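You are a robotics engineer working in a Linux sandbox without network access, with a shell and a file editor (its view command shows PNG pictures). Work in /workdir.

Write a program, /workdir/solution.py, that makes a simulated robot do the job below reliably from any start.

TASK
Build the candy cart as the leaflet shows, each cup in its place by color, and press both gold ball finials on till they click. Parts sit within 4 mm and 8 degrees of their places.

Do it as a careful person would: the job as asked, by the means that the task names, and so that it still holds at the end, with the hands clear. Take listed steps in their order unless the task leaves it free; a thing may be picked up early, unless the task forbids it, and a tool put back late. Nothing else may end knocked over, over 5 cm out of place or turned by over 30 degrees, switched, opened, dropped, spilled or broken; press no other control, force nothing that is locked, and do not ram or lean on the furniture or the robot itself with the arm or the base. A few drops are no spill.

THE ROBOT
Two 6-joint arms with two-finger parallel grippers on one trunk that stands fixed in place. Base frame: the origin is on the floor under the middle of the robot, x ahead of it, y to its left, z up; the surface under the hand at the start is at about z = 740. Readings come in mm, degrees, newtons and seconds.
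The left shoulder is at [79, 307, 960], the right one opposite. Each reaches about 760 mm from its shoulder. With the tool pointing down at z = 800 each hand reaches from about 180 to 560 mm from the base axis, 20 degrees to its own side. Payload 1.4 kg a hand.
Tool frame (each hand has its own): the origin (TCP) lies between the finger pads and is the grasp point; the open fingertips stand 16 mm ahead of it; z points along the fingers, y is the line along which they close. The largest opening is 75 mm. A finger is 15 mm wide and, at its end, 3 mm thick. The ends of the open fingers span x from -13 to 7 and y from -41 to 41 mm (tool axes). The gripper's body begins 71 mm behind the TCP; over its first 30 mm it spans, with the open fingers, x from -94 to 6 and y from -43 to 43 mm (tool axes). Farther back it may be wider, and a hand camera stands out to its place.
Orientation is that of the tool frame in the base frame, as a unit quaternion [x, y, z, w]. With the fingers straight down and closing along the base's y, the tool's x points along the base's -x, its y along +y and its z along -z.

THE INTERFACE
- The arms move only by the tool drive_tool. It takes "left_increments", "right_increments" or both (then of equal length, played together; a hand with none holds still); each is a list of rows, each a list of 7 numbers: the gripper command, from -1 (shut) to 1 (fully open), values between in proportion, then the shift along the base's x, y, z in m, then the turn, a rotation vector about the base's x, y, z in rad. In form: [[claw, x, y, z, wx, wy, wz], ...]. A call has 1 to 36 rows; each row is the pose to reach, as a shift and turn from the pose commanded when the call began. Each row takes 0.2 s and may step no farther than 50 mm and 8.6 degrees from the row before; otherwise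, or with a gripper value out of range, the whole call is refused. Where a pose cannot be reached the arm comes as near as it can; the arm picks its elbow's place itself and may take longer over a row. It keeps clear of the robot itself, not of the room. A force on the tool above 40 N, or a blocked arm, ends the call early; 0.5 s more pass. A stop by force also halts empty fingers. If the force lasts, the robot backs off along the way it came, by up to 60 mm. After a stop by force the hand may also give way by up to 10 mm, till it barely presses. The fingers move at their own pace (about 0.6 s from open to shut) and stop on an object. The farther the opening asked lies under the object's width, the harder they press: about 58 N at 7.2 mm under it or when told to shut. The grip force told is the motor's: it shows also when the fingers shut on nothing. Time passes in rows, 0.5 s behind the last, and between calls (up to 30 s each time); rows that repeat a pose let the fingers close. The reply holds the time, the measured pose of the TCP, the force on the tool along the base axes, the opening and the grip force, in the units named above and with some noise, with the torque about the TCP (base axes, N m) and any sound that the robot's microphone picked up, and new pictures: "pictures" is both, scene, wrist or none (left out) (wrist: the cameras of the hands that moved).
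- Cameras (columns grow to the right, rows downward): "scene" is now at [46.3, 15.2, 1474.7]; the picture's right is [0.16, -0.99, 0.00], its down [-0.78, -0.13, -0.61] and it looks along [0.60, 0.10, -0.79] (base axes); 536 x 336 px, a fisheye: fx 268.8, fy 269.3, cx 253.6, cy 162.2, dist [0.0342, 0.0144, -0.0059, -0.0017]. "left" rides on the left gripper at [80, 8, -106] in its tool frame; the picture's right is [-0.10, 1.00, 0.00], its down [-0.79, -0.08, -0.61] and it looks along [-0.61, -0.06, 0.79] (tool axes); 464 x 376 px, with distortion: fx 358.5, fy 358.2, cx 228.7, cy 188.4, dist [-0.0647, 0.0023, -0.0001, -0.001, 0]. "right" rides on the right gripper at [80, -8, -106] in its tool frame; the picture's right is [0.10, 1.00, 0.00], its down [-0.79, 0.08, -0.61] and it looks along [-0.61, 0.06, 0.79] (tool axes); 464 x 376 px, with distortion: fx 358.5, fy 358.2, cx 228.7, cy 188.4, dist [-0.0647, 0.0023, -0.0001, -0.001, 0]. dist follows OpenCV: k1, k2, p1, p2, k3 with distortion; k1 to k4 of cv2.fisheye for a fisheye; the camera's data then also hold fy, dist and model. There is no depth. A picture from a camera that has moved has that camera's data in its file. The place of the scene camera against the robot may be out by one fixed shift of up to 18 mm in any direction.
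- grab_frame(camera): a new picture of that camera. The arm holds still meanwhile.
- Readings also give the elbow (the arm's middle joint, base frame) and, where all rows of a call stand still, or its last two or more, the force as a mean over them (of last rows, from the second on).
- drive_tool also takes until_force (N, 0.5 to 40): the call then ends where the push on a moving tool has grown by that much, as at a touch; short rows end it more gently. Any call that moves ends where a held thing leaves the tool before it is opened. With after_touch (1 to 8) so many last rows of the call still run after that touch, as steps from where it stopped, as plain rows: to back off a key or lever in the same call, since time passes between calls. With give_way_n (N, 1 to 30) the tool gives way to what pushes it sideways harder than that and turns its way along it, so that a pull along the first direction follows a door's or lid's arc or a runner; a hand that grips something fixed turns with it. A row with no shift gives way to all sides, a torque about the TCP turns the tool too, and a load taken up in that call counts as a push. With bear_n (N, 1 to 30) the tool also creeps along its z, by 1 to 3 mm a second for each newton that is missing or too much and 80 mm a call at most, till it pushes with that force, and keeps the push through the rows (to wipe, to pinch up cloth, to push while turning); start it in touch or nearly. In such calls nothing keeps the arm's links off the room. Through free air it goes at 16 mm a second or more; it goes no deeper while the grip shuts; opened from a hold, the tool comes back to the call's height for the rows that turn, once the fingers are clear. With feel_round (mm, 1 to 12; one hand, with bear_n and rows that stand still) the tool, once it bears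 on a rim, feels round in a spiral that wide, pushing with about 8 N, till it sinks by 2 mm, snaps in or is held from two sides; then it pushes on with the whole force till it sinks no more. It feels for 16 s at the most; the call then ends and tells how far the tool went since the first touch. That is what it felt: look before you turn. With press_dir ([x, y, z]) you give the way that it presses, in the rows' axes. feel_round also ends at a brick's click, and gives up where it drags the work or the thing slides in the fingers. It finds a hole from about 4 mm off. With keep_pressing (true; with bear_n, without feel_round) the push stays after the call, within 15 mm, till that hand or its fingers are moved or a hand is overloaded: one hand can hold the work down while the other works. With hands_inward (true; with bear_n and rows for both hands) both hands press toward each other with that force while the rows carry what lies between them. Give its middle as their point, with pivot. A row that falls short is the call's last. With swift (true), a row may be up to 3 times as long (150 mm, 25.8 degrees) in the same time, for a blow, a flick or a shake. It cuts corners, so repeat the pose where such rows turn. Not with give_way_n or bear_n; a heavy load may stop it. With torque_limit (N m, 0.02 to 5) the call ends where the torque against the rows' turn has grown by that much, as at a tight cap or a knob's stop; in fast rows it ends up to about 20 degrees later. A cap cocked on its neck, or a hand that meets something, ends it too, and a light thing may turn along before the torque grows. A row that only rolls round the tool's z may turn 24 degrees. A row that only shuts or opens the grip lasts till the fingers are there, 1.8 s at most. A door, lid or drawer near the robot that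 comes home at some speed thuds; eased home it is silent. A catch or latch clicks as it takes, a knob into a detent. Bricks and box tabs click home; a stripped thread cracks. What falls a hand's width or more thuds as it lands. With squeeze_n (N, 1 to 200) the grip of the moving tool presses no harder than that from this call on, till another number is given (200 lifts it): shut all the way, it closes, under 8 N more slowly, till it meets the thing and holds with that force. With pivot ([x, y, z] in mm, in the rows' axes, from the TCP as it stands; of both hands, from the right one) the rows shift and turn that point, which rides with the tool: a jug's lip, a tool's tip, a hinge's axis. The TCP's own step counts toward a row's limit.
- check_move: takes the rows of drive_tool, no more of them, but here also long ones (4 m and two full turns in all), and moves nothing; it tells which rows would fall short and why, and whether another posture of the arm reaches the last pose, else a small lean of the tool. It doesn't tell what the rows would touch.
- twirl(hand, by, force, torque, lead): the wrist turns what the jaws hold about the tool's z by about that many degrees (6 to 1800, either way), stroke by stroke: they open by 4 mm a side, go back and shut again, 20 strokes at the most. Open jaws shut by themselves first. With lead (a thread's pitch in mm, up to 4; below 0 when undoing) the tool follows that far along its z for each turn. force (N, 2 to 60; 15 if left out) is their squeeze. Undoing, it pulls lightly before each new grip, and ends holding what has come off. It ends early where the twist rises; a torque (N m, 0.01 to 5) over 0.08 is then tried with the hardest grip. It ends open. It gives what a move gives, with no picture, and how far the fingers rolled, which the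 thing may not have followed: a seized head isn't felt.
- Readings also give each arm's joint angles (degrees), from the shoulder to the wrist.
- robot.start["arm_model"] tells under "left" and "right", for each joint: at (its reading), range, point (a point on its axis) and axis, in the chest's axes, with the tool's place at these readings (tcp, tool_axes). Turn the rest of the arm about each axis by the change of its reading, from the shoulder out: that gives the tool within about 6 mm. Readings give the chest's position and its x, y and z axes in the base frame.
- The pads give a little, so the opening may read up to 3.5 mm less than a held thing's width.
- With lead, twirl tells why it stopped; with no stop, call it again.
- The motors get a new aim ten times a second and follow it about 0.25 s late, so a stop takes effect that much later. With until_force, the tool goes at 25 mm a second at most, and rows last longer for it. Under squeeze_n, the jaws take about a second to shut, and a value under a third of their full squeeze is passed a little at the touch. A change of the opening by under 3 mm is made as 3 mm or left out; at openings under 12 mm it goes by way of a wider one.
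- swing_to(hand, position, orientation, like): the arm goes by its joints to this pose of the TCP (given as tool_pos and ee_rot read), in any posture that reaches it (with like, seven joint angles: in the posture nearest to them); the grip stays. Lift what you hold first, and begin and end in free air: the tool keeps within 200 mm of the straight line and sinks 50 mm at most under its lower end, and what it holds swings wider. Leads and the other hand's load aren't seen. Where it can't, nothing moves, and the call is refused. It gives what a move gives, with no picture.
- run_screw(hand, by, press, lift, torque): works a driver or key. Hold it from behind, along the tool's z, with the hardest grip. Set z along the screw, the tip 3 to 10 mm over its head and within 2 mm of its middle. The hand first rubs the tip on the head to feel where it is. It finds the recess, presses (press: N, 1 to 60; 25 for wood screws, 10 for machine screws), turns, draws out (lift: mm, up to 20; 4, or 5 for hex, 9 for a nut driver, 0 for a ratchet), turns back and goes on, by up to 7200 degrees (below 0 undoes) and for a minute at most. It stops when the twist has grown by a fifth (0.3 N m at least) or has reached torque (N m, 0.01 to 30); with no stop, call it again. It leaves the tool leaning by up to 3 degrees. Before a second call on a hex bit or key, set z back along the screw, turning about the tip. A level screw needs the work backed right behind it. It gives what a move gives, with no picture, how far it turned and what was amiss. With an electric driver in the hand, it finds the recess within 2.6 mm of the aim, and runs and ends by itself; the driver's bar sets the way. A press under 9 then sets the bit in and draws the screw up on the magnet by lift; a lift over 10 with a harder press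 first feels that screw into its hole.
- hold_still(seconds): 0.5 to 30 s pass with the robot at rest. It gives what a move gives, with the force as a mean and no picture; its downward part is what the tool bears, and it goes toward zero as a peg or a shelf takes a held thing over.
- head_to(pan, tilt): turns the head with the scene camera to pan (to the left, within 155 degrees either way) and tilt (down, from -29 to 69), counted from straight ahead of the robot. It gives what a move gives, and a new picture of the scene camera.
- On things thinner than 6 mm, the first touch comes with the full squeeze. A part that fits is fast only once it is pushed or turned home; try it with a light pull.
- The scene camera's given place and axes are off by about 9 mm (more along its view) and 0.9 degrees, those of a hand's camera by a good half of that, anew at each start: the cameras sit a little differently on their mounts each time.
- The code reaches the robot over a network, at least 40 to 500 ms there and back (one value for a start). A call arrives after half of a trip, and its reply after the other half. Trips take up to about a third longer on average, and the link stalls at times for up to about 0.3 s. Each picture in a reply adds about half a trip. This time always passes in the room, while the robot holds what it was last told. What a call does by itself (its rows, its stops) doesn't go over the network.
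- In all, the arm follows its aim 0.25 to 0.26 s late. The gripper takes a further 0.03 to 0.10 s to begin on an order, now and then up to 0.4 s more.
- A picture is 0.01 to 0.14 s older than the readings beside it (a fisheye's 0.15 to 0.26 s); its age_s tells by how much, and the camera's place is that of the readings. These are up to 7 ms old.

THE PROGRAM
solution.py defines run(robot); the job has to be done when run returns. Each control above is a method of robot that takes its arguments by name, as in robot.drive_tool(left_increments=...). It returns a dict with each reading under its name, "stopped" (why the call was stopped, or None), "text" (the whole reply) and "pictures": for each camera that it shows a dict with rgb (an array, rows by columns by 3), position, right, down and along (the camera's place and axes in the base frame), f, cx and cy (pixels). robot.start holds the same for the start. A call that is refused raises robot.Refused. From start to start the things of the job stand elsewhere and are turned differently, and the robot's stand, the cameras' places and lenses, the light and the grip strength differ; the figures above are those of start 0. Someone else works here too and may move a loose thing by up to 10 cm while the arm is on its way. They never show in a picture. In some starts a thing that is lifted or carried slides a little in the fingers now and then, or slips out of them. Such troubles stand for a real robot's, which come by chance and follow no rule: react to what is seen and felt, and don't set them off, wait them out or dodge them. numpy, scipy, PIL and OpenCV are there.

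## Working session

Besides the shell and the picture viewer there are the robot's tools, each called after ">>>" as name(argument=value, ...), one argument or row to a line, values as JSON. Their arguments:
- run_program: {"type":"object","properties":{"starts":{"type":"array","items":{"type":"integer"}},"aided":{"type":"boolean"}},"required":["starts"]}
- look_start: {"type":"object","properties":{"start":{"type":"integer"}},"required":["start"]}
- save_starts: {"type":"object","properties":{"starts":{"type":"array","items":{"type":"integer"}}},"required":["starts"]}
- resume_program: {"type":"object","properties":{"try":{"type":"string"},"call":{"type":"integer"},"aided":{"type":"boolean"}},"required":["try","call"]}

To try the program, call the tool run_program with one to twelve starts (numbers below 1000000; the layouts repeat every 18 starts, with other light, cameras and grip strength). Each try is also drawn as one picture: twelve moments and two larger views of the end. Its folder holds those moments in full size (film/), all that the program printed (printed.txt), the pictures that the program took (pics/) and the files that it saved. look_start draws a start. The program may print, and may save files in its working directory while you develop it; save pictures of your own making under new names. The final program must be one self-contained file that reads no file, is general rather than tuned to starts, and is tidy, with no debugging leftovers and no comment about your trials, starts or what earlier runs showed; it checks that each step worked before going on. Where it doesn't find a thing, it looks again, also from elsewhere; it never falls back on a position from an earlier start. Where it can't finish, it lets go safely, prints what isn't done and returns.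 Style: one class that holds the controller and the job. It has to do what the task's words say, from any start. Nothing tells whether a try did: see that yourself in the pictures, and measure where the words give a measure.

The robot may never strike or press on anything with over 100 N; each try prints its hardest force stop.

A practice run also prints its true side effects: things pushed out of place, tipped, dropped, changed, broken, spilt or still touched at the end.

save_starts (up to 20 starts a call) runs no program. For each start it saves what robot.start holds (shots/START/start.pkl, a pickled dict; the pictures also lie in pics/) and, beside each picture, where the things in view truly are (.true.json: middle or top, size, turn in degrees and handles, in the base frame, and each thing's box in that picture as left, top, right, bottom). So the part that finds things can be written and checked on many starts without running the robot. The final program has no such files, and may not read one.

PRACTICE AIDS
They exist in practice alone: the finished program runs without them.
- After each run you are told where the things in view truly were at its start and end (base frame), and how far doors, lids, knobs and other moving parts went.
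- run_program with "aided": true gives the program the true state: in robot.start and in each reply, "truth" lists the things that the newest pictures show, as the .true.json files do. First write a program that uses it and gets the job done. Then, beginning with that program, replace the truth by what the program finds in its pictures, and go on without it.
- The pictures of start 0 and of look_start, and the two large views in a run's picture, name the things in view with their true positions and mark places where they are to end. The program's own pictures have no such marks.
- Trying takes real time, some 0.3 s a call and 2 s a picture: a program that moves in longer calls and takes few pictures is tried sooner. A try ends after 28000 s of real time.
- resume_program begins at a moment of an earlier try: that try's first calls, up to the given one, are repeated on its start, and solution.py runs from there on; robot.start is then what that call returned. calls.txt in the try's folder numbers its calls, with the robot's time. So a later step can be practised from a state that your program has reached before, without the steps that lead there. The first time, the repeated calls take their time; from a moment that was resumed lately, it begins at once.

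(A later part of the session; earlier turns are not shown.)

```bash
cd /workdir/tmp; cat build.py x_dev.py x_bench.py rep.py ed.py
```

```text
import glob,sys
src=''.join(open(f).read() for f in sorted(glob.glob('/workdir/src/[pq]*_*.py')))
if len(sys.argv)>1: src+='\n\n'+open(sys.argv[1]).read()
compile(src,'solution.py','exec')
open('/workdir/solution.py','w').write(src); print(len(src.splitlines()),'lines')
import pickle, json, os, time, traceback
np.set_printoptions(precision=1, suppress=True, linewidth=200)
CFG = json.load(open('/workdir/tmp/cfg.json'))
class Stop(Exception): pass
class Proxy:
    def __init__(s, robot, n=0): s.r = robot; s.n = n; s.start = robot.start; s.Refused = robot.Refused; s.last = robot.start; s.t = 0
    def __getattr__(s, k):
        f = getattr(s.r, k)
        def g(**kw):
            r = f(**kw); s.n += 1; s.last = r; s.t = r.get('t', s.t)
            odd = {x: r[x] for x in r if 'sound' in x or 'heard' in x or 'reach' in x}
            if r.get('stopped') or odd or 'click' in r['text'] or 'thud' in r['text']: s.log('!!', r.get('stopped'), odd, [l for l in r['text'].splitlines() if 'click' in l or 'thud' in l])
            return r
        return g
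    def log(s, *a):
        with open('dbg.txt', 'a') as f: print(f'[{s.n}]', *a, file=f)
class Dev(CartBuilder):
    def save(s, tag):
        d = {k: v for k, v in s.__dict__.items() if k not in ('robot', 'nodes', 'latest')}
        d['nodes'] = {n: SimpleNamespace(**{**x.__dict__, 'kind': bool(x.kind)}) for n, x in s.nodes.items()}
        pickle.dump(d, open(f'{tag}.pkl', 'wb'))
    def mark(s, what): s.robot.log('==', what, f't={s.robot.t:.0f}'); s.save(f'ck{s.robot.n}')
    def restore(s, path):
        s.__dict__.update(pickle.load(open(path, 'rb')))
        for n, x in s.nodes.items(): x.kind = KINDS[n.split()[0]] if x.kind else None
    def snap(s, camera):
        v = super().snap(camera); n = s.robot.n
        pickle.dump(s.robot.last, open(f'pic{n}.pkl', 'wb')); s.save(f'pre{n}'); return v
    def look(s, camera, *names):
        s.notes = []; s.named = names; r = super().look(camera, *names); s.robot.log(' look', camera[0], ' '.join(s.notes)); s.notes = None; s.save(f'post{s.robot.n}'); return r
    def match(s, view, name, slack=0.0):
        r = super().match(view, name, slack)
        if getattr(s, 'notes', None) is not None and (name in s.named or r.count >= 20 and (merit(r) < r.needed or r.strain > 20)):
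            s.notes.append(f'{name}:{r.score:.2f}/{r.count}/{r.strain:.0f}/{norm(step_between(s.where(name, view.camera), r.frame)[:3]):.1f}')
        return r
    def rel(s, name, place): return np.r_[s.where(name, place.base)[:3, 3] - place.frame[:3, 3], s.offset(name, place)[2]]
    def seek(s, way, place, start, end, size, phase=0):
        r0 = s.rel(way.name, place); r = super().seek(way, place, start, end, size, phase); s.robot.log('  seek', size, r0, '->', s.rel(way.name, place)); return r
    def line_up(s, way, place): s.tries += 1; super().line_up(way, place)
    def watch(s, way, place): super().watch(way, place); T = s.where(OTHER[way.hand]); s.robot.log('  watch', way.cameras, T[:3, 3], T[:3, 2])
    def find(s, name, views, *a):
        old = s.where(name); r = super().find(name, views, *a); T = s.where(name)
        if old[2, 3] < 4000 or not r or s.sited: s.robot.log('!! find' if gap(old, T)[0] > 10 or not r else '  find', name, len(views), r, old[:3, 3], '->', T[:3, 3], T[:3, 2])
        return r
    def take(s, way, *a):
        T = s.where(way.name) @ way.hold; s.tries = 0
        s.robot.log(' take', way.name, way.hand, f'w{way.grip.width} cost {way.cost:.1f} tilt {np.degrees(np.arccos(-T[2, 2])):.0f} at', T[:3, 3]); super().take(way, *a)
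        s.robot.log('  held', s.arms[way.hand].width, step_between(SAME, s.where(way.name, way.hand) @ way.hold) * [1, 1, 1, 57.3, 57.3, 57.3])
    def insert(s, way, place):
        super().insert(way, place); s.robot.log('  in hand', step_between(SAME, s.where(way.name, way.hand) @ way.hold) * [1, 1, 1, 57.3, 57.3, 57.3])
    def put(s, way, place): super().put(way, place); s.robot.log('** put', way.name, way.hand[0], place.base, f'x{s.tries}', s.rel(way.name, place))
    def step(s):
        part = s.next_seats()[0]; s.mark(f'step {part}')
        if part == CFG.get('stop', 0): raise Stop
        try: return super().step()
        except RuntimeError as e: s.robot.log('!! TROUBLE', e); raise
    def survey(s):
        if not s.resumed: super().survey()
def run(robot):
    t = time.time()
    if robot.start.get('t', 9) < 1 and len(robot.start['pictures']) == 3: b = Dev(Proxy(robot)); b.resumed = False
    else: b = Dev.__new__(Dev); b.robot = Proxy(robot, CFG['call']); b.restore(f"/workdir/runs/{CFG['try']}/ck{CFG['call']}.pkl"); b.resumed = True
    try:
        if b.resumed and CFG.get('exec'): exec(CFG['exec'], globals(), {'b': b})
        b.build()
    except Stop: pass
    except Exception: b.robot.log('!!', traceback.format_exc()[-700:])
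    b.mark('end'); b.robot.log('** real', round(time.time() - t), 'cpu', round(time.process_time()))
class Bench(Dev):
    def follow(s, hand, postures, pace=40.0, learn=0.3, strain=0):
        a = s.arms[hand]; before = dict(hand=hand, start=a.posture, path=np.array(postures), aim0=a.aim, sag=a.sag, lag=a.lag, learn=learn, pace=pace, n=s.robot.n, load=s.load(hand))
        r = super().follow(hand, postures, pace, learn, strain); MOVES.append({**before, 'aim': a.aim, 'end': a.posture}); return r
    def trial(s, way, place, method, k):
        hand, name = way.hand, way.name; arm = s.arms[hand]
        s.line_up(way, place); r0 = s.rel(name, place)
        point, out = s.where(name, hand)[:3, 3], s.where(place.base)[:3, :3] @ place.way
        if method == 'A': s.glide(hand, s.aim(way, place, place.depth - 4), 2.5, 0)
        if method == 'B':
            step = s.few_joints(hand, s.aim(way, place, place.depth - 1.5), point, out, place.span)[1]
            step *= (place.depth - 5 - s.offset(name, place)[0]) / (out @ s.slopes(hand, point)[:3] @ np.radians(step))
            s.follow(hand, [arm.posture + step], 1.5, 0); s.robot.log('    step', step * 10)
        if method == 'C': CartBuilder.seek(s, way, place, place.depth + 1.5, place.depth - 4, 1.5, k)
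        if method == 'D':
            goals = []
            for part in np.linspace(0, 1, 33):
                size = 1.8 * min(1, 0.3 + part * 1.5)
                if len(s.nodes[name].kind.turns) > 2: aside = pose(carry(aligning(Z, place.way) @ turn(Z, 1260 * part + 57 * k), 2.2 * part * X))
                else: aside = shift(0.5 * size * np.sin(part * 5 * np.pi + k), size * np.sin(part * 8 * np.pi)) @ turn(Z, size * np.sin(part * 5 * np.pi + k) * 8 / place.span)
                goals.append(s.aim(way, place, place.depth + max(1.5 - 12 * part, -1), aside))
            s.glide(hand, goals, 10, 0, s.strain(hand, point, -1.3 * out))
        r1 = s.rel(name, place)
        s.send(hand, np.linspace(arm.aim, arm.posture + arm.sag + s.strain(hand, point, -3 * out), 4)[1:]); r2 = s.rel(name, place)
        s.send(hand, np.linspace(arm.aim, arm.posture + arm.sag, 3)[1:])
        s.robot.log('TRIAL', name.split()[0], method, place.depth, r0[:3], r1[:3], r2[:3])
        s.glide(hand, pose((place.depth + 4 - s.offset(name, place)[0]) * out) @ s.where(hand), 4, 0)
    def insert(s, way, place):
        if place.base == 'deck':
            s.go(way.hand, s.aim(way, place, place.depth + 10)); s.loosen(way.name, s.leeway(way.name) / 16); s.review(way, place, 0.5)
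            s.robot.log('doubt', way.name, np.sqrt(np.linalg.eigvalsh(s.doubt(way.name, way.hand)[:3, :3])))
            for k, method in enumerate('ABCDBADCBABD'): s.trial(way, place, method, k)
        pickle.dump(MOVES, open('moves.pkl', 'wb')); super().insert(way, place)
    def next_seats(s):
        for n in ('wheel 1', 'wheel 2', 'handle', 'purple'): s.seats[n] = int(n.endswith('2'))
        return super().next_seats()
MOVES = []; Dev = Bench; CFG['stop'] = 'canopy'
import sys,glob,re
for d in sorted(glob.glob(f'/workdir/runs/{sys.argv[1]}*')):
    if len(sys.argv)>2 and d.split('start')[-1] not in sys.argv[2:]: continue
    try: L=open(d+'/dbg.txt').read().splitlines()
    except: continue
    out=[]; seen={}
    for l in L:
        if '** put' in l:
            m=re.search(r'put (\w+) ?\d? (\w) (\w+) x(\d+) \[(.*)\]',l); v=[float(x) for x in m[5].split()]
            out.append(f"{m[1][:3]}{'' if m[3] in('deck','canopy') else '>'+m[3][:2]}{m[4] if m[4] not in '01' else ''}"+(f"({' '.join(m[5].split())})" if (max(map(abs,v[:3]))>2 or v[3]>4) and m[3]!='None' else ''))
        elif '!!' in l:
            l=re.sub(r'\s+',' ',l).replace('!! ','').replace('; the commanded pose is now the measured one','').replace(' {} []','')
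            if ('click' in l or 'snap' in l) and 'None' in l: out.append('click'); continue
            key=re.sub(r'\d+','',l); seen[key]=seen.get(key,0)+1
            if seen[key]<=2: out.append('\n   '+l[:170]+'\n  ')
        elif '** real' in l: out.append(l.split('**')[1])
    print(d.split('/')[-1],re.sub(r'\n\s+\n','\n',' '.join(out)))
def sub(f,a,b):
    f='/workdir/'+f; s=open(f).read(); assert s.count(a)==1,(f,a,s.count(a)); open(f,'w').write(s.replace(a,b))
def between(f,a,b,new):
    f='/workdir/'+f; s=open(f).read(); i=s.index(a); j=s.index(b,i) if b else len(s); open(f,'w').write(s[:i]+new+s[j:])
```

```bash
cd /workdir; grep -l feel_round tmp/*.py | head; ls runs | tr '\n' ' '; echo; grep -H -i "slip\|thud" runs/*/dbg.txt runs/*/printed.txt 2>/dev/null | cut -c1-170 | awk -F: '!s[$1]++'; ls runs/028_start29 | grep -v pkl; cat tmp/see.py tmp/end.py
```

```text
002_start1 003_start0 004_start0 005_start4 006_start4 007_start4 008_start4 009_start1 010_start1 011_start1 012_start1 013_start1 016_start0 016_start1 016_start2 016_start3 016_start4 016_start5 016_start6 016_start7 016_start8 017_start10 017_start11 017_start12 017_start13 017_start14 017_start15 017_start16 017_start17 017_start9 018_start1 019_start1 020_start1 021_start1 022_start1 023_start1 024_start1 025_start1 026_start1 027_start19 027_start20 027_start21 028_start18 028_start22 028_start23 028_start24 028_start25 028_start29 029_start10 030_start10 031_start23 031_start24 031_start31 
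runs/027_start20/dbg.txt:[53] !! None {'heard': 'thud, thud'} ['heard: thud, thud']
runs/028_start23/dbg.txt:[1896] !! stopped in row 11 (left hand): the held thing left the tool; the commanded pose is now the measured one {'heard': 'thud'} ['heard: thud
calls.txt
dbg.txt
film
film.png
pics
printed.txt
solution.py
"""see.py run n[:name,name][@crop] ... -> /tmp/see.png : pictures of a run with the belief after each drawn in"""
from dev import *
def belief(path):
    b=CartBuilder.__new__(CartBuilder); b.__dict__.update(pickle.load(open(path,'rb')))
    for n,x in b.nodes.items(): x.kind=KINDS[n.split()[0]] if x.kind else None
    return b
def rundir(r): return glob.glob(f'/workdir/runs/{r}*')[0]
def picture(run,n,which='post'):
    d=rundir(run); r=pickle.load(open(f'{d}/pic{n}.pkl','rb')); cam=list(r['pictures'])[0]
    b=belief(f'{d}/{which}{n}.pkl' if os.path.exists(f'{d}/{which}{n}.pkl') else f'{d}/pre{n}.pkl')
    v=make_view(r['pictures'][cam]); v.camera=(cam,'camera'); v.cam=cam; v.postures={h:a.posture for h,a in b.arms.items()}
    if cam in HANDS: v.valid[int(project(v,carry(b.where(cam,v.camera),SLIDER))[1]):]=False
    return b,v
if __name__=='__main__':
    ims=[]
    for a in sys.argv[2:]:
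        a,_,crop=a.partition('@'); n,_,names=a.partition(':')
        b,v=picture(sys.argv[1],int(n)); names=names.replace('_',' ').split(',') if names else b.shown(v)
        if names==['none']: im=np.ascontiguousarray(bright(v.image)[...,::-1]); im=im if v.cam=='scene' else np.ascontiguousarray(im[::-1,::-1])
        else: im=overlay(v,b.bodies(names,v.camera),b.scenery(v,names),sc=3 if crop else 1,crop=int(crop) if crop else None,text=n,spacing=4)
        s=min(1,620/max(im.shape[:2])); ims.append(cv2.resize(im,None,fx=s,fy=s,interpolation=cv2.INTER_AREA))
    grid(ims,'/tmp/see.png',min(len(ims),3 if max(i.shape[1] for i in ims)<500 else 2))
import sys,glob,cv2,numpy as np
ims=[]
for d in sorted(glob.glob(f'/workdir/runs/{sys.argv[1]}*')):
    if len(sys.argv)>2 and d.split('start')[-1] not in sys.argv[2:]: continue
    im=cv2.imread(sorted(glob.glob(d+'/film/*.png'))[-1]); h,w=im.shape[:2]
    ims.append(cv2.resize(im[int(h*.2):int(h*.75),int(w*.3):int(w*.7)],(480,int(480*h*.55/(w*.4))),interpolation=cv2.INTER_CUBIC))
cv2.imwrite('/tmp/see.png',np.hstack(ims)); print(h,w)
```

```bash
cd /workdir; cat tmp/mock.py tmp/dry.py tmp/plan.py
```

```text
"""kinematic mock of the robot, no pictures"""
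import pickle,sys,numpy as np
class Refused(Exception): pass
class Mock:
    Refused=Refused
    def __init__(s,S,start):
        s.S=S; s.start=start; s.arms={h:S['make_arm'](start,h) for h in S['HANDS']}
        s.T={h:S['chain'](a.mounts,a.start)[0,6] for h,a in s.arms.items()}; s.w={h:75. for h in s.T}; s.calls=0; s.rows=0
    def reply(s):
        r={'stopped':None,'text':'','pictures':{},'t':s.rows*.2}
        for h,T in s.T.items():
            r[h+'_tool_pos']=T[:3,3].copy(); r[h+'_ee_rot']=s.S['Rotation'].from_matrix(T[:3,:3]).as_quat(); r[h+'_width']=s.w[h]; r[h+'_ft_force']=[0,0,0]; r[h+'_mean force']=[0,0,0]
        s.calls+=1; return r
    def drive_tool(s,left_increments=None,right_increments=None,**k):
        for h,rows in (('left',left_increments),('right',right_increments)):
            if rows is None: continue
            assert 1<=len(rows)<=36; T0=s.T[h]; s.rows+=len(rows)
            for row in rows:
                assert -1<=row[0]<=1
                T=s.S['turn'](np.array(row[4:]))@T0; T[:3,3]=T0[:3,3]+np.array(row[1:4])*1000
                d,a=s.S['gap'](s.T[h],T); assert d<=50 and a<=8.6,(d,a)
                s.T[h]=T; s.w[h]=(row[0]+1)*37.5
        return s.reply()
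    def head_to(s,**k): return s.reply()
    def grab_frame(s,**k): return {'pictures':{},'stopped':None,'text':''}
    def hold_still(s,**k): return s.reply()
if __name__=='__main__':
    S={}; exec(compile(open('/workdir/solution.py').read(),'/workdir/solution.py','exec'),S)
    for k in sys.argv[1:]:
        m=Mock(S,pickle.load(open(f'/workdir/shots/{k}/start.pkl','rb'))); S['run'](m); print(k,m.calls,m.rows)
"""dry run on the mock with the surveyed belief, no pictures"""
import sys,pickle,os,time,numpy as np
from mock import Mock
S={}; exec(compile(open('/workdir/solution.py').read(),'/workdir/solution.py','exec'),S); globals().update(S)
D=f'/tmp/dry'; os.makedirs(D,exist_ok=True); os.chdir(D)
class Dry(Dev):
    def save(s,t): pass
    def expect(s,c,t):
        if not c and not hasattr(s,'saved'): s.saved=1; Dev.save(s,f'/tmp/trouble{K}')
        if not c and s.troubles>0: raise Stop
        super().expect(c,t)
    def look(s,c,*n): return [True]*len(n)
    def survey(s):
        nodes,s.cov,s.table=pickle.load(open(f'/workdir/tmp/w{K}.pkl','rb')); s.nodes=nodes
        for n,x in s.nodes.items(): x.kind=KINDS[n.split()[0]] if x.kind else None
        s.note(s.robot.r.reply())
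        for h in HANDS: s.arms[h].lag=s.arms[h].lag*0; s.park(h)
    def holds(s,way): return True
    def seek(s,way,place,start,end,size,phase=0): return super().seek(way,place,start,max(end,0),size,phase)
    def press(s,way,place): s.seek(way,place,5,0,0); s.clicked.add(way.name); return True
    def note(s,r):
        for h in HANDS:
            if r[h+'_width']<1: r[h+'_width']=s.ways[h].grip.width if h in s.ways else 6
        return super().note(r)
S['Dev']=Dry; S['CFG']={}
for K in sys.argv[1:]:
    os.makedirs(f"{D}/{K}",exist_ok=True); os.chdir(f"{D}/{K}"); open("dbg.txt","w").close(); m=Mock(S,pickle.load(open(f'/workdir/shots/{K}/start.pkl','rb'))); run(m); t=open('dbg.txt').read()
    print(K,m.calls,m.rows,' '.join(l.split('put ')[1].split(' x')[0].replace(' deck','').replace(' canopy','').replace(' ','') for l in t.splitlines() if '** put' in l),[l for l in t.splitlines() if '!!' in l][:3],[l[-50:] for l in t.splitlines() if 'watch' in l],t[-500:] if 'Error' in t else t.splitlines()[-1],flush=True)
from dev import *
def world(K):
    b=CartBuilder.__new__(CartBuilder); b.nodes,b.cov,b.table=pickle.load(open(f'/workdir/tmp/w{K}.pkl','rb'))
    st=pickle.load(open(f'/workdir/shots/{K}/start.pkl','rb')); a=CartBuilder(type('R',(),{'start':st})); b.__dict__={**a.__dict__,**b.__dict__}
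    for n,x in b.nodes.items(): x.kind=KINDS[n.split()[0]] if x.kind else None
    for h in HANDS:
        p=b.postures(h,b.stance(h,*PARK))[0][0]; b.track(h,chain(b.arms[h].mounts,p)[0,6]); b.arms[h].aim=p
    return b
if __name__=='__main__':
  for K in sys.argv[1:]:
    b=world(K); t=time.time(); site=b.choose_site(); L=b.layout(); out=[]
    if site is not None: w=b.best_way('deck',site,LIFT*Z,L); L['deck']=site; out.append(f'deck {w.hand[0]}{w.cost:.0f}')
    for part,seats in LEAFLET.items():
        for name,place in b.pairing(NAMES[part],seats,L)[1]:
            base=L[place.base]; w=b.best_way(name,base@place.frame,base[:3,:3]@place.out,L)
            if w.cost>3.5:
                tk=[np.isfinite(b.options(h,name,L[name],LIFT*Z,L,WIDE)).any() for h in HANDS]; lv=[np.isfinite(b.options(h,name,base@place.frame,base[:3,:3]@place.out,L,LOOSE)).any() for h in HANDS]
                out.append(f"{name} {w.cost:.0f}"+(f" at {L[name][:2,3].round()} z{L[name][2,2]:.0f} take {np.array(tk)*1} leave {np.array(lv)*1}" if w.cost>10 else ''))
            L[name]=base@place.frame
    print(K,f'{time.time()-t:.0f}s',None if site is None else (site[:2,3],round(heading(site))),'; '.join(out),flush=True)
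```

```bash
cd /workdir; cat runs/028_start29/dbg.txt | cut -c1-220 | tail -30; cat runs/028_start29/printed.txt | head; echo ----; grep -n -B6 -A6 "thud" runs/027_start20/dbg.txt | cut -c1-200 | head -40; echo; grep -H "left the tool" runs/*/dbg.txt runs/*/calls.txt runs/*/printed.txt | cut -c1-150
```

```text
[78] == step wheel t=155
[78]  take wheel 2 left w6 cost 1.8 tilt 18 at [346.2 409.8 835.1]
[82]  look l wheel 2:0.44/151/4/2.8
[84]  look l wheel 2:0.57/157/5/1.8
[88]  look l wheel 2:0.42/161/3/0.9
[88]   held 5.4 [ 1.   0.   0.9  0.3 -0.2 -0. ]
[89] !! stopped in row 6 (left hand): the held thing left the tool; the commanded pose is now the measured one {} []
[89] !! TROUBLE the left arm was held up
[89] == step wheel t=176
[100] !! find wheel 2 4 False [   0.    0. 5000.] -> [   0.    0. 5000.] [0. 0. 1.]
[124] !! find wheel 2 14 False [   0.    0. 5000.] -> [   0.    0. 5000.] [0. 0. 1.]
[124] !! TROUBLE the wheel 2 is nowhere to be seen
[124] == step wheel t=240
[135] !! find wheel 2 4 False [   0.    0. 5000.] -> [   0.    0. 5000.] [0. 0. 1.]
[155] !! find wheel 2 12 False [   0.    0. 5000.] -> [   0.    0. 5000.] [0. 0. 1.]
[155] !! TROUBLE the wheel 2 is nowhere to be seen
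[155] == step wheel t=303
[166] !! find wheel 2 4 False [   0.    0. 5000.] -> [   0.    0. 5000.] [0. 0. 1.]
[190] !! find wheel 2 14 False [   0.    0. 5000.] -> [   0.    0. 5000.] [0. 0. 1.]
[190] !! TROUBLE the wheel 2 is nowhere to be seen
[190] == step wheel t=369
[201] !! find wheel 2 4 False [   0.    0. 5000.] -> [   0.    0. 5000.] [0. 0. 1.]
[225] !! find wheel 2 14 False [   0.    0. 5000.] -> [   0.    0. 5000.] [0. 0. 1.]
[225] !! TROUBLE the wheel 2 is nowhere to be seen
[225] == step wheel t=436
[236] !! find wheel 2 4 False [   0.    0. 5000.] -> [   0.    0. 5000.] [0. 0. 1.]
[260] !! find wheel 2 14 False [   0.    0. 5000.] -> [   0.    0. 5000.] [0. 0. 1.]
[260] !! TROUBLE the wheel 2 is nowhere to be seen
[262] == end t=511
[262] ** real 649 cpu 148
the left arm was held up
the wheel 2 is nowhere to be seen
the wheel 2 is nowhere to be seen
the wheel 2 is nowhere to be seen
the wheel 2 is nowhere to be seen
the wheel 2 is nowhere to be seen
----
8-[44]  look r deck:0.80/918/2/0.8
9-[44]   held 16.0 [ 1.6  0.   0.9  0.2 -0.7 -0.2]
10-[46]  look r deck:0.77/933/172/0.3 deck:0.80/927/0/0.2
11-[51]  look r deck:0.09/924/11/6.5 deck:0.08/894/7/22.4 wheel 1:0.11/106/1/0.7
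12-[51] !! TROUBLE the deck isn't to be seen where it was put
13-[51] == step wheel t=114
14:[53] !! None {'heard': 'thud, thud'} ['heard: thud, thud']
15-[62] !! find deck 4 False [290. -40. 806.] -> [290. -40. 806.] [0. 0. 1.]
16-[86] !! find deck 14 False [290. -40. 806.] -> [290. -40. 806.] [0. 0. 1.]
17-[86] !! TROUBLE the deck is nowhere to be seen
18-[86] == step wheel t=184
19-[97] !! find deck 4 False [290. -40. 806.] -> [290. -40. 806.] [0. 0. 1.]
20-[121] !! find deck 14 False [290. -40. 806.] -> [290. -40. 806.] [0. 0. 1.]

runs/026_start1/dbg.txt:[661]   !! stopped in row 5 (right hand): the held thing left the tool; the commanded pose is now the measured one {}
runs/028_start23/dbg.txt:[1896] !! stopped in row 11 (left hand): the held thing left the tool; the commanded pose is now the measured one {'heard': '
runs/028_start29/dbg.txt:[89] !! stopped in row 6 (left hand): the held thing left the tool; the commanded pose is now the measured one {} []
runs/008_start4/printed.txt:STOP canopy stopped in row 3 (right hand): the held thing left the tool; the commanded pose is now the measured one
```

```bash
cd /workdir/tmp; python3 rep.py 027; python3 rep.py 028 | cut -c1-420; cat dev.py | head -40
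```

```text
027_start19 dec>No whe whe pin pin han tea ora pur rai rai3 upr3(-0.3 -3.1 -1.1 1.) upr2(-0.1 -2.5 -0.7 0.7) can click bal click 
   [555] stopped in row 3 (left hand): the arm was blocked (hand on something outside)
   bal boa  real 1173 cpu 186
027_start20 
   [51] TROUBLE the deck isn't to be seen where it was put
   [53] None {'heard': 'thud, thud'} ['heard: thud, thud']
   [62] find deck 4 False [290. -40. 806.] -> [290. -40. 806.] [0. 0. 1.]
   [86] find deck 14 False [290. -40. 806.] -> [290. -40. 806.] [0. 0. 1.]
   [86] TROUBLE the deck is nowhere to be seen
   [121] TROUBLE the deck is nowhere to be seen
    real 456 cpu 147
027_start21 dec>No whe whe pin 
   [161] TROUBLE the pin 1 isn't to be seen where it was put
   han tea2 ora pur2 rai rai upr3 upr can2 click 
   [507] stopped in row 3 (right hand): the arm was blocked
   bal 
   [571] stopped in row 3 (right hand): the arm was blocked {'heard': 'snap'} []
   bal3 boa2  real 1214 cpu 176
028_start18 whe 
   [196] TROUBLE the wheel 2 won't go in
   whe>ra11 
   [217] TROUBLE no arm can fit the wheel 2
   [217] TROUBLE no arm can fit the wheel 2
    real 664 cpu 139
028_start22 dec>No whe 
   [79] TROUBLE no arm can fit the wheel 2
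   [79] TROUBLE no arm can fit the wheel 2
    real 340 cpu 80
028_start23 dec>No whe whe 
   [233] TROUBLE the pin 1 won't go in
   pin>No10 pin2 
   [393] TROUBLE the pin 2 won't go in
   pin>No10 pin han tea3 ora9 pur rai rai3 upr upr can 
   [819] TROUBLE the right arm has no free way
   bal>No bal>No 
   [878] stopped in row 3 (left hand): the arm was blocked
   [897] stopped in row 3 (left hand): the arm was blocked
   [1036] TROUBLE the ball 1 won't go in
   bal>No10 
   [1260] TROUBLE the ball 1 won't go in
   bal>No10 bal>No10 bal>No10 bal>No10 
   [1896] stopped in row 11 (left hand): the held thing left the tool {'heard': 'thud'} ['heard: thud']
   [1896] TROUBLE the left arm was held up
    real 4146 cpu 363
028_start24 dec>No whe whe pin pin3 han tea ora2 pur rai2 rai upr3 upr5 
   [526] find rail 1 2 False [448. 5.9 805.4] -> [448. 5.9 805.4] [0. 0. 1.]
   can2 
   [605] stopped in row 3 (right hand): the arm was blocked
   [645] stopped in row 3 (right hand): the arm was blocked
   [750] TROUBLE the ball 1 won't go in
   bal>No10 
   [927] stopped in row 3 (right hand): the arm was blocked {'heard': 'snap'} []
   bal8 
   [955] find rail 2 2 False [415.1 77.3 805.7] -> [415.1 77.3 805.7] [ 0. -0. 1.]
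   [955] find upright 1 2 False [352. -3.4 806. ] -> [352. -3.4 806. ] [0. 0. 1.]
   [955] find handle 2 True [311.4 -25.4 818.1] -> [334.1 -38.3 749. ] [-0. 0. 1.]
   [955] TROUBLE a part has come off
   bal>No 
   [962] TROUBLE no arm can fit the handle
   [962] TROUBLE no arm can fit the handle
    real 2484 cpu 425
028_start25 dec>No whe whe pin2 pin 
   [171] find wheel 2 2 False [454.3 103.3 786. ] -> [454.3 103.3 786. ] [ 0. -0. 1.]
   han tea2 ora pur rai3 rai2 upr upr2 can click bal click bal boa  real 1352 cpu 186
028_start29 dec>No whe 
   [89] stopped in row 6 (left hand): the held thing left the tool
   [89] TROUBLE the left arm was held up
   [100] find wheel 2 4 False [ 0. 0. 5000.] -> [ 0. 0. 5000.] [0. 0. 1.]
   [124] find wheel 2 14 False [ 0. 0. 5000.] -> [ 0. 0. 5000.] [0. 0. 1.]
   [124] TROUBLE the wheel 2 is nowhere to be seen
   [155] TROUBLE the wheel 2 is nowhere to be seen
    real 649 cpu 148
import sys,pickle,glob,json,time,os
for _f in sorted(glob.glob('/workdir/src/p*_*.py')): exec(compile(open(_f).read(),_f,'exec'))
open('/workdir/tmp/_cls.py','w').write(''.join(open(f).read() for f in sorted(glob.glob('/workdir/src/q*_*.py')))); exec(compile(open('/workdir/tmp/_cls.py').read(),'/workdir/tmp/_cls.py','exec'))
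np.set_printoptions(precision=2,suppress=True,linewidth=170)
def load(run):
    return pickle.load(open(glob.glob(f'/workdir/runs/{run}*/log.pkl')[0],'rb'))
_c={}
def pics(run):
    if run not in _c:
        st,log=load(run); _c[run]=[r for r in log if r.get('pictures')]
    return _c[run]
def V(run,k,cam=None):
    r=pics(run)[k]; cam=cam or list(r['pictures'])[0]
    v=make_view(r['pictures'][cam]); v.reply=r; v.cam=cam
    if cam!='scene':
        v.tool=pose(r[cam+'_tool_pos'],Rotation.from_quat(r[cam+'_ee_rot']).as_matrix()); v.width=r[cam+'_width']
    return v
def grid(ims,out,cols):
    h=max(i.shape[0] for i in ims); w=max(i.shape[1] for i in ims)
    rows=(len(ims)+cols-1)//cols
    M=np.zeros((rows*h,cols*w,3),np.uint8)
    for k,i in enumerate(ims):
        M[k//cols*h:k//cols*h+i.shape[0],k%cols*w:k%cols*w+i.shape[1]]=i
    cv2.imwrite(out,M)
def bright(im,g=0.75):
    return (255*np.clip(im/np.percentile(im,99.7),0,1)**g).astype(np.uint8)
def rectify(v,frame,x0,x1,y0,y1,sc=4,step=10,cam=None):
    """plane z=0 of frame (world)"""
    xs=np.arange(x0,x1,1/sc); ys=np.arange(y1,y0,-1/sc)
    P=np.stack([*np.meshgrid(xs,ys),np.zeros((len(ys),len(xs)))],-1)
    uv=project(v,carry((inv(v.frame)@frame) if cam is None else cam@frame,P)).astype(np.float32)
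    im=np.ascontiguousarray(bright(cv2.remap(v.image,uv,None,cv2.INTER_CUBIC))[...,::-1])
    for x in range(int(np.ceil(x0/step))*step,int(x1),step):
        for y in range(int(np.ceil(y0/step))*step,int(y1),step):
            c=(int((x-x0)*sc),int((y1-y)*sc)); cv2.circle(im,c,1,(255,0,0) if x and y else (0,0,255),-1)
        if x%(2*step)==0: cv2.putText(im,str(x),(int((x-x0)*sc)-10,12),0,0.4,(0,255,255),1)
    for y in range(int(np.ceil(y0/step))*step,int(y1),step):
        if y%(2*step)==0: cv2.putText(im,str(y),(0,int((y1-y)*sc)+4),0,0.4,(0,255,255),1)
    return im
def overlay(v,bodies,behind=None,sc=2,crop=None,flip=True,text='',spacing=3):
```

```bash
cd /workdir/tmp; ls x_*; grep -n -B8 "left the tool" ../runs/026_start1/dbg.txt | cut -c1-160 | tail -9; diff <(sed -n '/^import pickle, json/,$p' ../runs/030_start10/solution.py) x_dev.py | cut -c1-220 | head -40; cat ../runs/030_start10/dbg.txt | tail -32 | cut -c1-150
```

```text
x_bench.py
x_both.py
x_dev.py
x_press.py
x_rep.py
x_survey.py
x_tmp.py
x_try.py
1-[649] True [ 473.7 -328.6  757.3]
2-[649] == fit canopy [  0.    0.  112.1] t=989
3-[649]  take canopy right w22 cost 0.8 tilt 30 at [ 473.7 -324.6  780.7]
4-[652]  look r canopy:0.81/781/5/2.3 ball 2:0.70/51/7/2.3
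5-[654]  look r canopy:0.82/832/24/2.1 ball 2:0.69/49/4/0.7
6-[660]  look r canopy:0.80/892/4/0.4 ball 2:0.84/20/1/1.4
7-[660]   held 21.4 [-0.5 -0.  -0.7  0.5  0.4 -0.2]
8:[661]   !! stopped in row 5 (right hand): the held thing left the tool; the commanded pose is now the measured one {}
0a1,68
> import pickle, json, os, time, traceback
> np.set_printoptions(precision=1, suppress=True, linewidth=200)
> CFG = json.load(open('/workdir/tmp/cfg.json'))
> class Stop(Exception): pass
> class Proxy:
>     def __init__(s, robot, n=0): s.r = robot; s.n = n; s.start = robot.start; s.Refused = robot.Refused; s.last = robot.start; s.t = 0
>     def __getattr__(s, k):
>         f = getattr(s.r, k)
>         def g(**kw):
>             r = f(**kw); s.n += 1; s.last = r; s.t = r.get('t', s.t)
>             odd = {x: r[x] for x in r if 'sound' in x or 'heard' in x or 'reach' in x}
>             if r.get('stopped') or odd or 'click' in r['text'] or 'thud' in r['text']: s.log('!!', r.get('stopped'), odd, [l for l in r['text'].splitlines() if 'click' in l or 'thud' in l])
>             return r
>         return g
>     def log(s, *a):
>         with open('dbg.txt', 'a') as f: print(f'[{s.n}]', *a, file=f)
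> class Dev(CartBuilder):
>     def save(s, tag):
>         d = {k: v for k, v in s.__dict__.items() if k not in ('robot', 'nodes', 'latest')}
>         d['nodes'] = {n: SimpleNamespace(**{**x.__dict__, 'kind': bool(x.kind)}) for n, x in s.nodes.items()}
>         pickle.dump(d, open(f'{tag}.pkl', 'wb'))
>     def mark(s, what): s.robot.log('==', what, f't={s.robot.t:.0f}'); s.save(f'ck{s.robot.n}')
>     def restore(s, path):
>         s.__dict__.update(pickle.load(open(path, 'rb')))
>         for n, x in s.nodes.items(): x.kind = KINDS[n.split()[0]] if x.kind else None
>     def snap(s, camera):
>         v = super().snap(camera); n = s.robot.n
>         pickle.dump(s.robot.last, open(f'pic{n}.pkl', 'wb')); s.save(f'pre{n}'); return v
>     def look(s, camera, *names):
>         s.notes = []; s.named = names; r = super().look(camera, *names); s.robot.log(' look', camera[0], ' '.join(s.notes)); s.notes = None; s.save(f'post{s.robot.n}'); return r
>     def match(s, view, name, slack=0.0):
>         r = super().match(view, name, slack)
>         if getattr(s, 'notes', None) is not None and (name in s.named or r.count >= 20 and (merit(r) < r.needed or r.strain > 20)):
>             s.notes.append(f'{name}:{r.score:.2f}/{r.count}/{r.strain:.0f}/{norm(step_between(s.where(name, view.camera), r.frame)[:3]):.1f}')
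>         return r
>     def rel(s, name, place): return np.r_[s.where(name, place.base)[:3, 3] - place.frame[:3, 3], s.offset(name, place)[2]]
>     def seek(s, way, place, start, end, size, phase=0):
>         r0 = s.rel(way.name, place); r = super().seek(way, place, start, end, size, phase); s.robot.log('  seek', size, r0, '->', s.rel(way.name, place)); return r
>     def line_up(s, way, place): s.tries += 1; super().line_up(way, place)cat: ../runs/030_start10/dbg.txt: No such file or directory
```

```bash
cd /workdir/tmp; grep -v "TRIAL\|step \[" ../runs/031_start31/dbg.txt | grep -n -B14 -A6 "put pin" | cut -c1-170 | tail -45
```

```text
31-[156]  look l deck:0.83/736/7/2.5 pin 2:0.35/48/0/0.1
32-[161]  look l deck:0.84/722/3/1.1 pin 2:0.39/48/0/0.1
33-[173]  look l deck:0.83/718/5/1.5 pin 2:0.39/49/0/0.2
34-[184]  look l deck:0.83/747/3/0.9 pin 2:0.41/49/0/0.1
35-[191]  look l deck:0.83/695/2/1.0 pin 2:0.39/48/0/0.1
36-[199]  look l deck:0.83/711/1/0.8 pin 2:0.42/48/0/0.1
37-[211]  look l deck:0.83/729/1/0.6 pin 2:0.37/49/0/0.1
38-[219]  look l deck:0.83/782/11/2.2 pin 2:0.42/47/0/0.1 canopy:0.43/25/0/0.5
39-[222]  look l deck:0.83/711/5/1.0 pin 2:0.42/49/0/0.0
40-[227]   seek 0 [ 0.   0.3 13.   0.4] -> [ 0.5 -0.2  9.4  0.2]
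41-[228]   seek 0 [ 0.5 -0.2  9.4  0.2] -> [ 1.1 -3.6 -3.6  1. ]
42-[229]  look l deck:0.82/632/37/5.4 pin 2:0.40/32/0/0.7
43-[229]   in hand [-0.5  0.  -0.5 -0.1 -1.4  0. ]
44-[233]  look l deck:0.82/777/6/1.7 pin 2:0.47/49/1/1.0
45:[233] ** put pin 2 l deck x13 [ 0.1  0.1 -1.5  1. ]
46-[233] == step pin t=356
47-[233]  take pin 1 right w12.7 cost 1.6 tilt 10 at [ 249.6 -289.7  768.4]
48-[237]  look r pin 1:0.65/47/20/9.4
49-[239]  look r pin 1:0.64/55/2/2.2
50-[243]  look r pin 1:0.52/41/1/1.6
51-[243]   held 11.3 [ 0.1  0.  -0.8  0.  -0.5 -0. ]
--
66-[359]  look r deck:0.79/626/3/1.4 pin 1:0.29/41/0/0.4 pin 1:0.29/42/0/1.6
67-[369]  look r deck:0.79/611/4/1.6 pin 1:0.30/42/0/0.3 pin 1:0.30/40/0/1.2
68-[382]  look r deck:0.79/607/2/0.8 pin 1:0.29/36/0/0.3 pin 1:0.30/35/0/1.0
69-[393]  look r deck:0.80/694/1/0.9 pin 1:0.33/44/0/0.5
70-[397]  look r deck:0.80/612/1/0.5 pin 1:0.31/38/0/0.5
71-[407]  look r deck:0.79/603/0/0.5 pin 1:0.27/41/0/0.5 pin 1:0.28/41/0/1.0
72-[418]  look r deck:0.80/745/3/1.3 pin 1:0.36/42/0/0.3
73-[420]  look r deck:0.81/714/2/1.0 pin 1:0.33/41/0/0.0
74-[425]  look r deck:0.80/664/10/2.1 pin 1:0.31/42/0/1.0
75-[431]   seek 0 [ 0.4  0.2 12.7  1.1] -> [-1.3 -1.2  9.7  0.2]
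76-[432]   seek 0 [-1.3 -1.2  9.7  0.2] -> [-3.5 -0.2 -0.3  0.6]
77-[433]  look r deck:0.79/569/4/2.3 pin 1:0.39/41/0/0.2
78-[433]   in hand [-0.6  0.3  0.4 -2.7 -0.3  0.4]
79-[437]  look r deck:0.81/721/9/2.6 pin 1:0.32/38/11/3.4 pin 1:0.33/38/2/3.7
80:[437] ** put pin 1 r deck x13 [-4.3  0.1  0.4  2. ]
81-[437] == step pin t=638
82-[448] !! find pin 1 4 True [414.6  48.6 781.4] -> [504.6  87.1 746.3] [-0.9 -0.5 -0. ]
83-[448] !! TROUBLE no arm can fit the pin 1
84-[448] == step pin t=669
85-[448] !! TROUBLE no arm can fit the pin 1
86-[448] == step pin t=669
```

```bash
cd /workdir/tmp; cat x_press.py; cat ../runs/030_start10/printed.txt | cut -c1-170 | tail -40; grep TRIAL ../runs/031_start31/dbg.txt | grep pin | cut -c1-110 | tail -24
```

```text
import pickle
np.set_printoptions(precision=1, suppress=True, linewidth=200)
def run(robot):
    b = CartBuilder(robot); K = 10
    for h in HANDS: b.park(h)
    nodes, b.cov, b.table = pickle.load(open(f'/workdir/tmp/w{K}.pkl', 'rb')); b.nodes = nodes
    for n, x in b.nodes.items(): x.kind = KINDS[n.split()[0]] if x.kind else None
    hand = 'right'; arm = b.arms[hand]
    b.note(robot.hold_still(seconds=0.5)); b.set_fingers(hand, 0)
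    out = open('out.txt', 'w')
    for swing in range(0, 60, 4):
        T = b.stance(hand, swing, 590, 790, 43)
        p, room = b.postures(hand, [T, shift(z=-30) @ T])
        if room.min() > 3 and b.margins(hand, p, b.obstacles(hand)[1:]).min() > 25: break
    point = np.array([0, 0, 15.0])
    def touch():
        b.go(hand, T); b.glide(hand, shift(z=TABLE - 2 - carry(T, point)[2]) @ T, 4, 0)
    def ramp(forces, rows, peaks=()):
        touch(); start, rest, log = b.where(hand), arm.posture + arm.sag, []
        for force in forces:
            slopes = b.slopes(hand, point); aim = rest - np.degrees(force * slopes[2] / STIFFNESS); before = arm.posture; a0 = arm.aim
            reply = b.send(hand, np.linspace(arm.aim, aim, rows + 1)[1:]); p = before if reply['halted'] else arm.posture
            now = b.where(hand); g = gap(*chain(arm.mounts, [aim, p])[:, 6]); g0 = gap(*chain(arm.mounts, [aim, a0])[:, 6])
            if force >= 12: log.append(f"{force:g}:{reply[hand + '_ft_force'][2]}/{g[0]:.0f}mm/{g[1]:.0f}d/st{g0[0]:.0f}/{(aim - p)[[1,3]]}")
            if reply['halted']: log.append('BLK'); break
            miss = np.r_[(carry(start, point) - carry(now, point)) * [1, 1, 0], turn_vector(start @ inv(now))]
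            rest = rest + 0.6 * np.degrees(np.linalg.solve(slopes, miss))
        for peak in peaks:
            base = arm.aim; top = rest - np.degrees(peak * slopes[2] / STIFFNESS)
            reply = b.send(hand, [*np.linspace(base, top, 16)[1:], top, top, *np.linspace(top, base, 9)[1:]])
            log.append(f"peak{peak} {reply['stopped']} {reply[hand + '_ft_force']} t{reply['t']}")
            if reply['halted']: break
        print(rows, ' '.join(log), file=out, flush=True)
        b.send(hand, np.linspace(arm.aim, arm.posture + arm.sag, 8)[1:])
    ramp(range(3, 31, 3), 3)
    ramp(range(3, 31, 3), 3)
    ramp(np.arange(3, 31, 1.5), 3)
    ramp(range(3, 31, 3), 8)
    ramp(range(3, 10, 3), 3, (16, 20, 24, 28, 32))
    ramp(range(3, 10, 3), 3, (20, 28))
[75] TRIAL pin A 11 [-0.2 -0.2 13.6] [ 0.8 -0.7  8.8] [ 0.8 -0.8  8.9]
[84] TRIAL pin B 11 [-0.  -0.3 12.9] [0.7 0.7 5.8] [1.  0.2 5.3]
[97] TRIAL pin C 11 [-0.5 -0.6 12.6] [0.8 0.7 6.7] [1.1 0.4 6.2]
[113] TRIAL pin D 11 [ 0.1  0.3 12.9] [ 3.8 -0.4  9. ] [3.9 0.1 8.5]
[127] TRIAL pin B 11 [ 0.2  0.1 14.5] [-1.6  0.3  8.5] [-1.6  0.3  8.7]
[140] TRIAL pin A 11 [-0.3  1.  13.9] [ 1.3 -1.4  9.1] [ 1.5 -1.8  9.2]
[153] TRIAL pin D 11 [ 0.7 -0.6 13.5] [ 1.2 -1.3  5.8] [ 2.1 -1.3  4.4]
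[170] TRIAL pin C 11 [ 0.4  0.2 12.5] [0.  1.5 6.8] [1.1 1.4 6.3]
[181] TRIAL pin B 11 [ 0.3  0.4 14.2] [-1.2  0.3  9.1] [-0.9  0.7  9.3]
[196] TRIAL pin A 11 [-0.3 -0.3 13.4] [ 0.1 -0.9  9. ] [-0.  -1.1  9.3]
[208] TRIAL pin B 11 [ 0.4 -0.2 13.3] [ 0.3 -0.4  9. ] [ 0.4 -0.5  9.4]
[216] TRIAL pin D 11 [ 0.  -0.2 12.4] [2.6 0.6 8.6] [2.9 0.5 8.5]
[258] TRIAL pin A 11 [-0.2  0.1 14. ] [-1.3 -1.2 10.1] [-1.1 -1.   9.7]
[278] TRIAL pin B 11 [-0.2 -0.1 13.4] [-1.8 -0.5  8.9] [-1.6 -1.   9.1]
[291] TRIAL pin C 11 [-0.4  0.4 13.2] [-1.4 -0.3  9.7] [-1.2  0.7  8.4]
[302] TRIAL pin D 11 [-0.4  0.2 13.3] [ 5.2 -1.2  1.2] [ 5.5 -1.  -1.7]
[321] TRIAL pin B 11 [-1.3 -1.7 13.2] [-1.6 -0.5  8.4] [-2.4 -1.3  7.2]
[340] TRIAL pin A 11 [-1.9 -0.3 13.7] [-1.2  0.   9.1] [-0.4 -0.9  8.2]
[356] TRIAL pin D 11 [-0.3 -0.1 13.2] [-0.7 -2.7  8.3] [-0.7 -2.6  8.4]
[366] TRIAL pin C 11 [-0.4  0.1 13.6] [-3.3 -1.8  7.8] [-4.4 -1.6  6.5]
[379] TRIAL pin B 11 [-0.3 -0.3 13.4] [-1.1 -0.1  8.3] [-0.9  0.9  7.3]
[390] TRIAL pin A 11 [ 0.1 -0.4 12.3] [-1.8 -0.4  9. ] [-1.6 -0.1  8.5]
[404] TRIAL pin B 11 [ 0.1  0.3 13.9] [-1.3 -0.5  8.3] [-1.4 -0.1  8.4]
[415] TRIAL pin D 11 [-0.2 -0.1 12.7] [1.3 1.3 8.9] [2.  0.7 9. ]
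```

```bash
cd /workdir/tmp; OMP_NUM_THREADS=1 python3 see.py 031_start31 425:none 433:none 437:none 425:pin_1,deck@70 433:pin_1,deck@70 437:pin_1,deck@70
```

```text
(no output)
```

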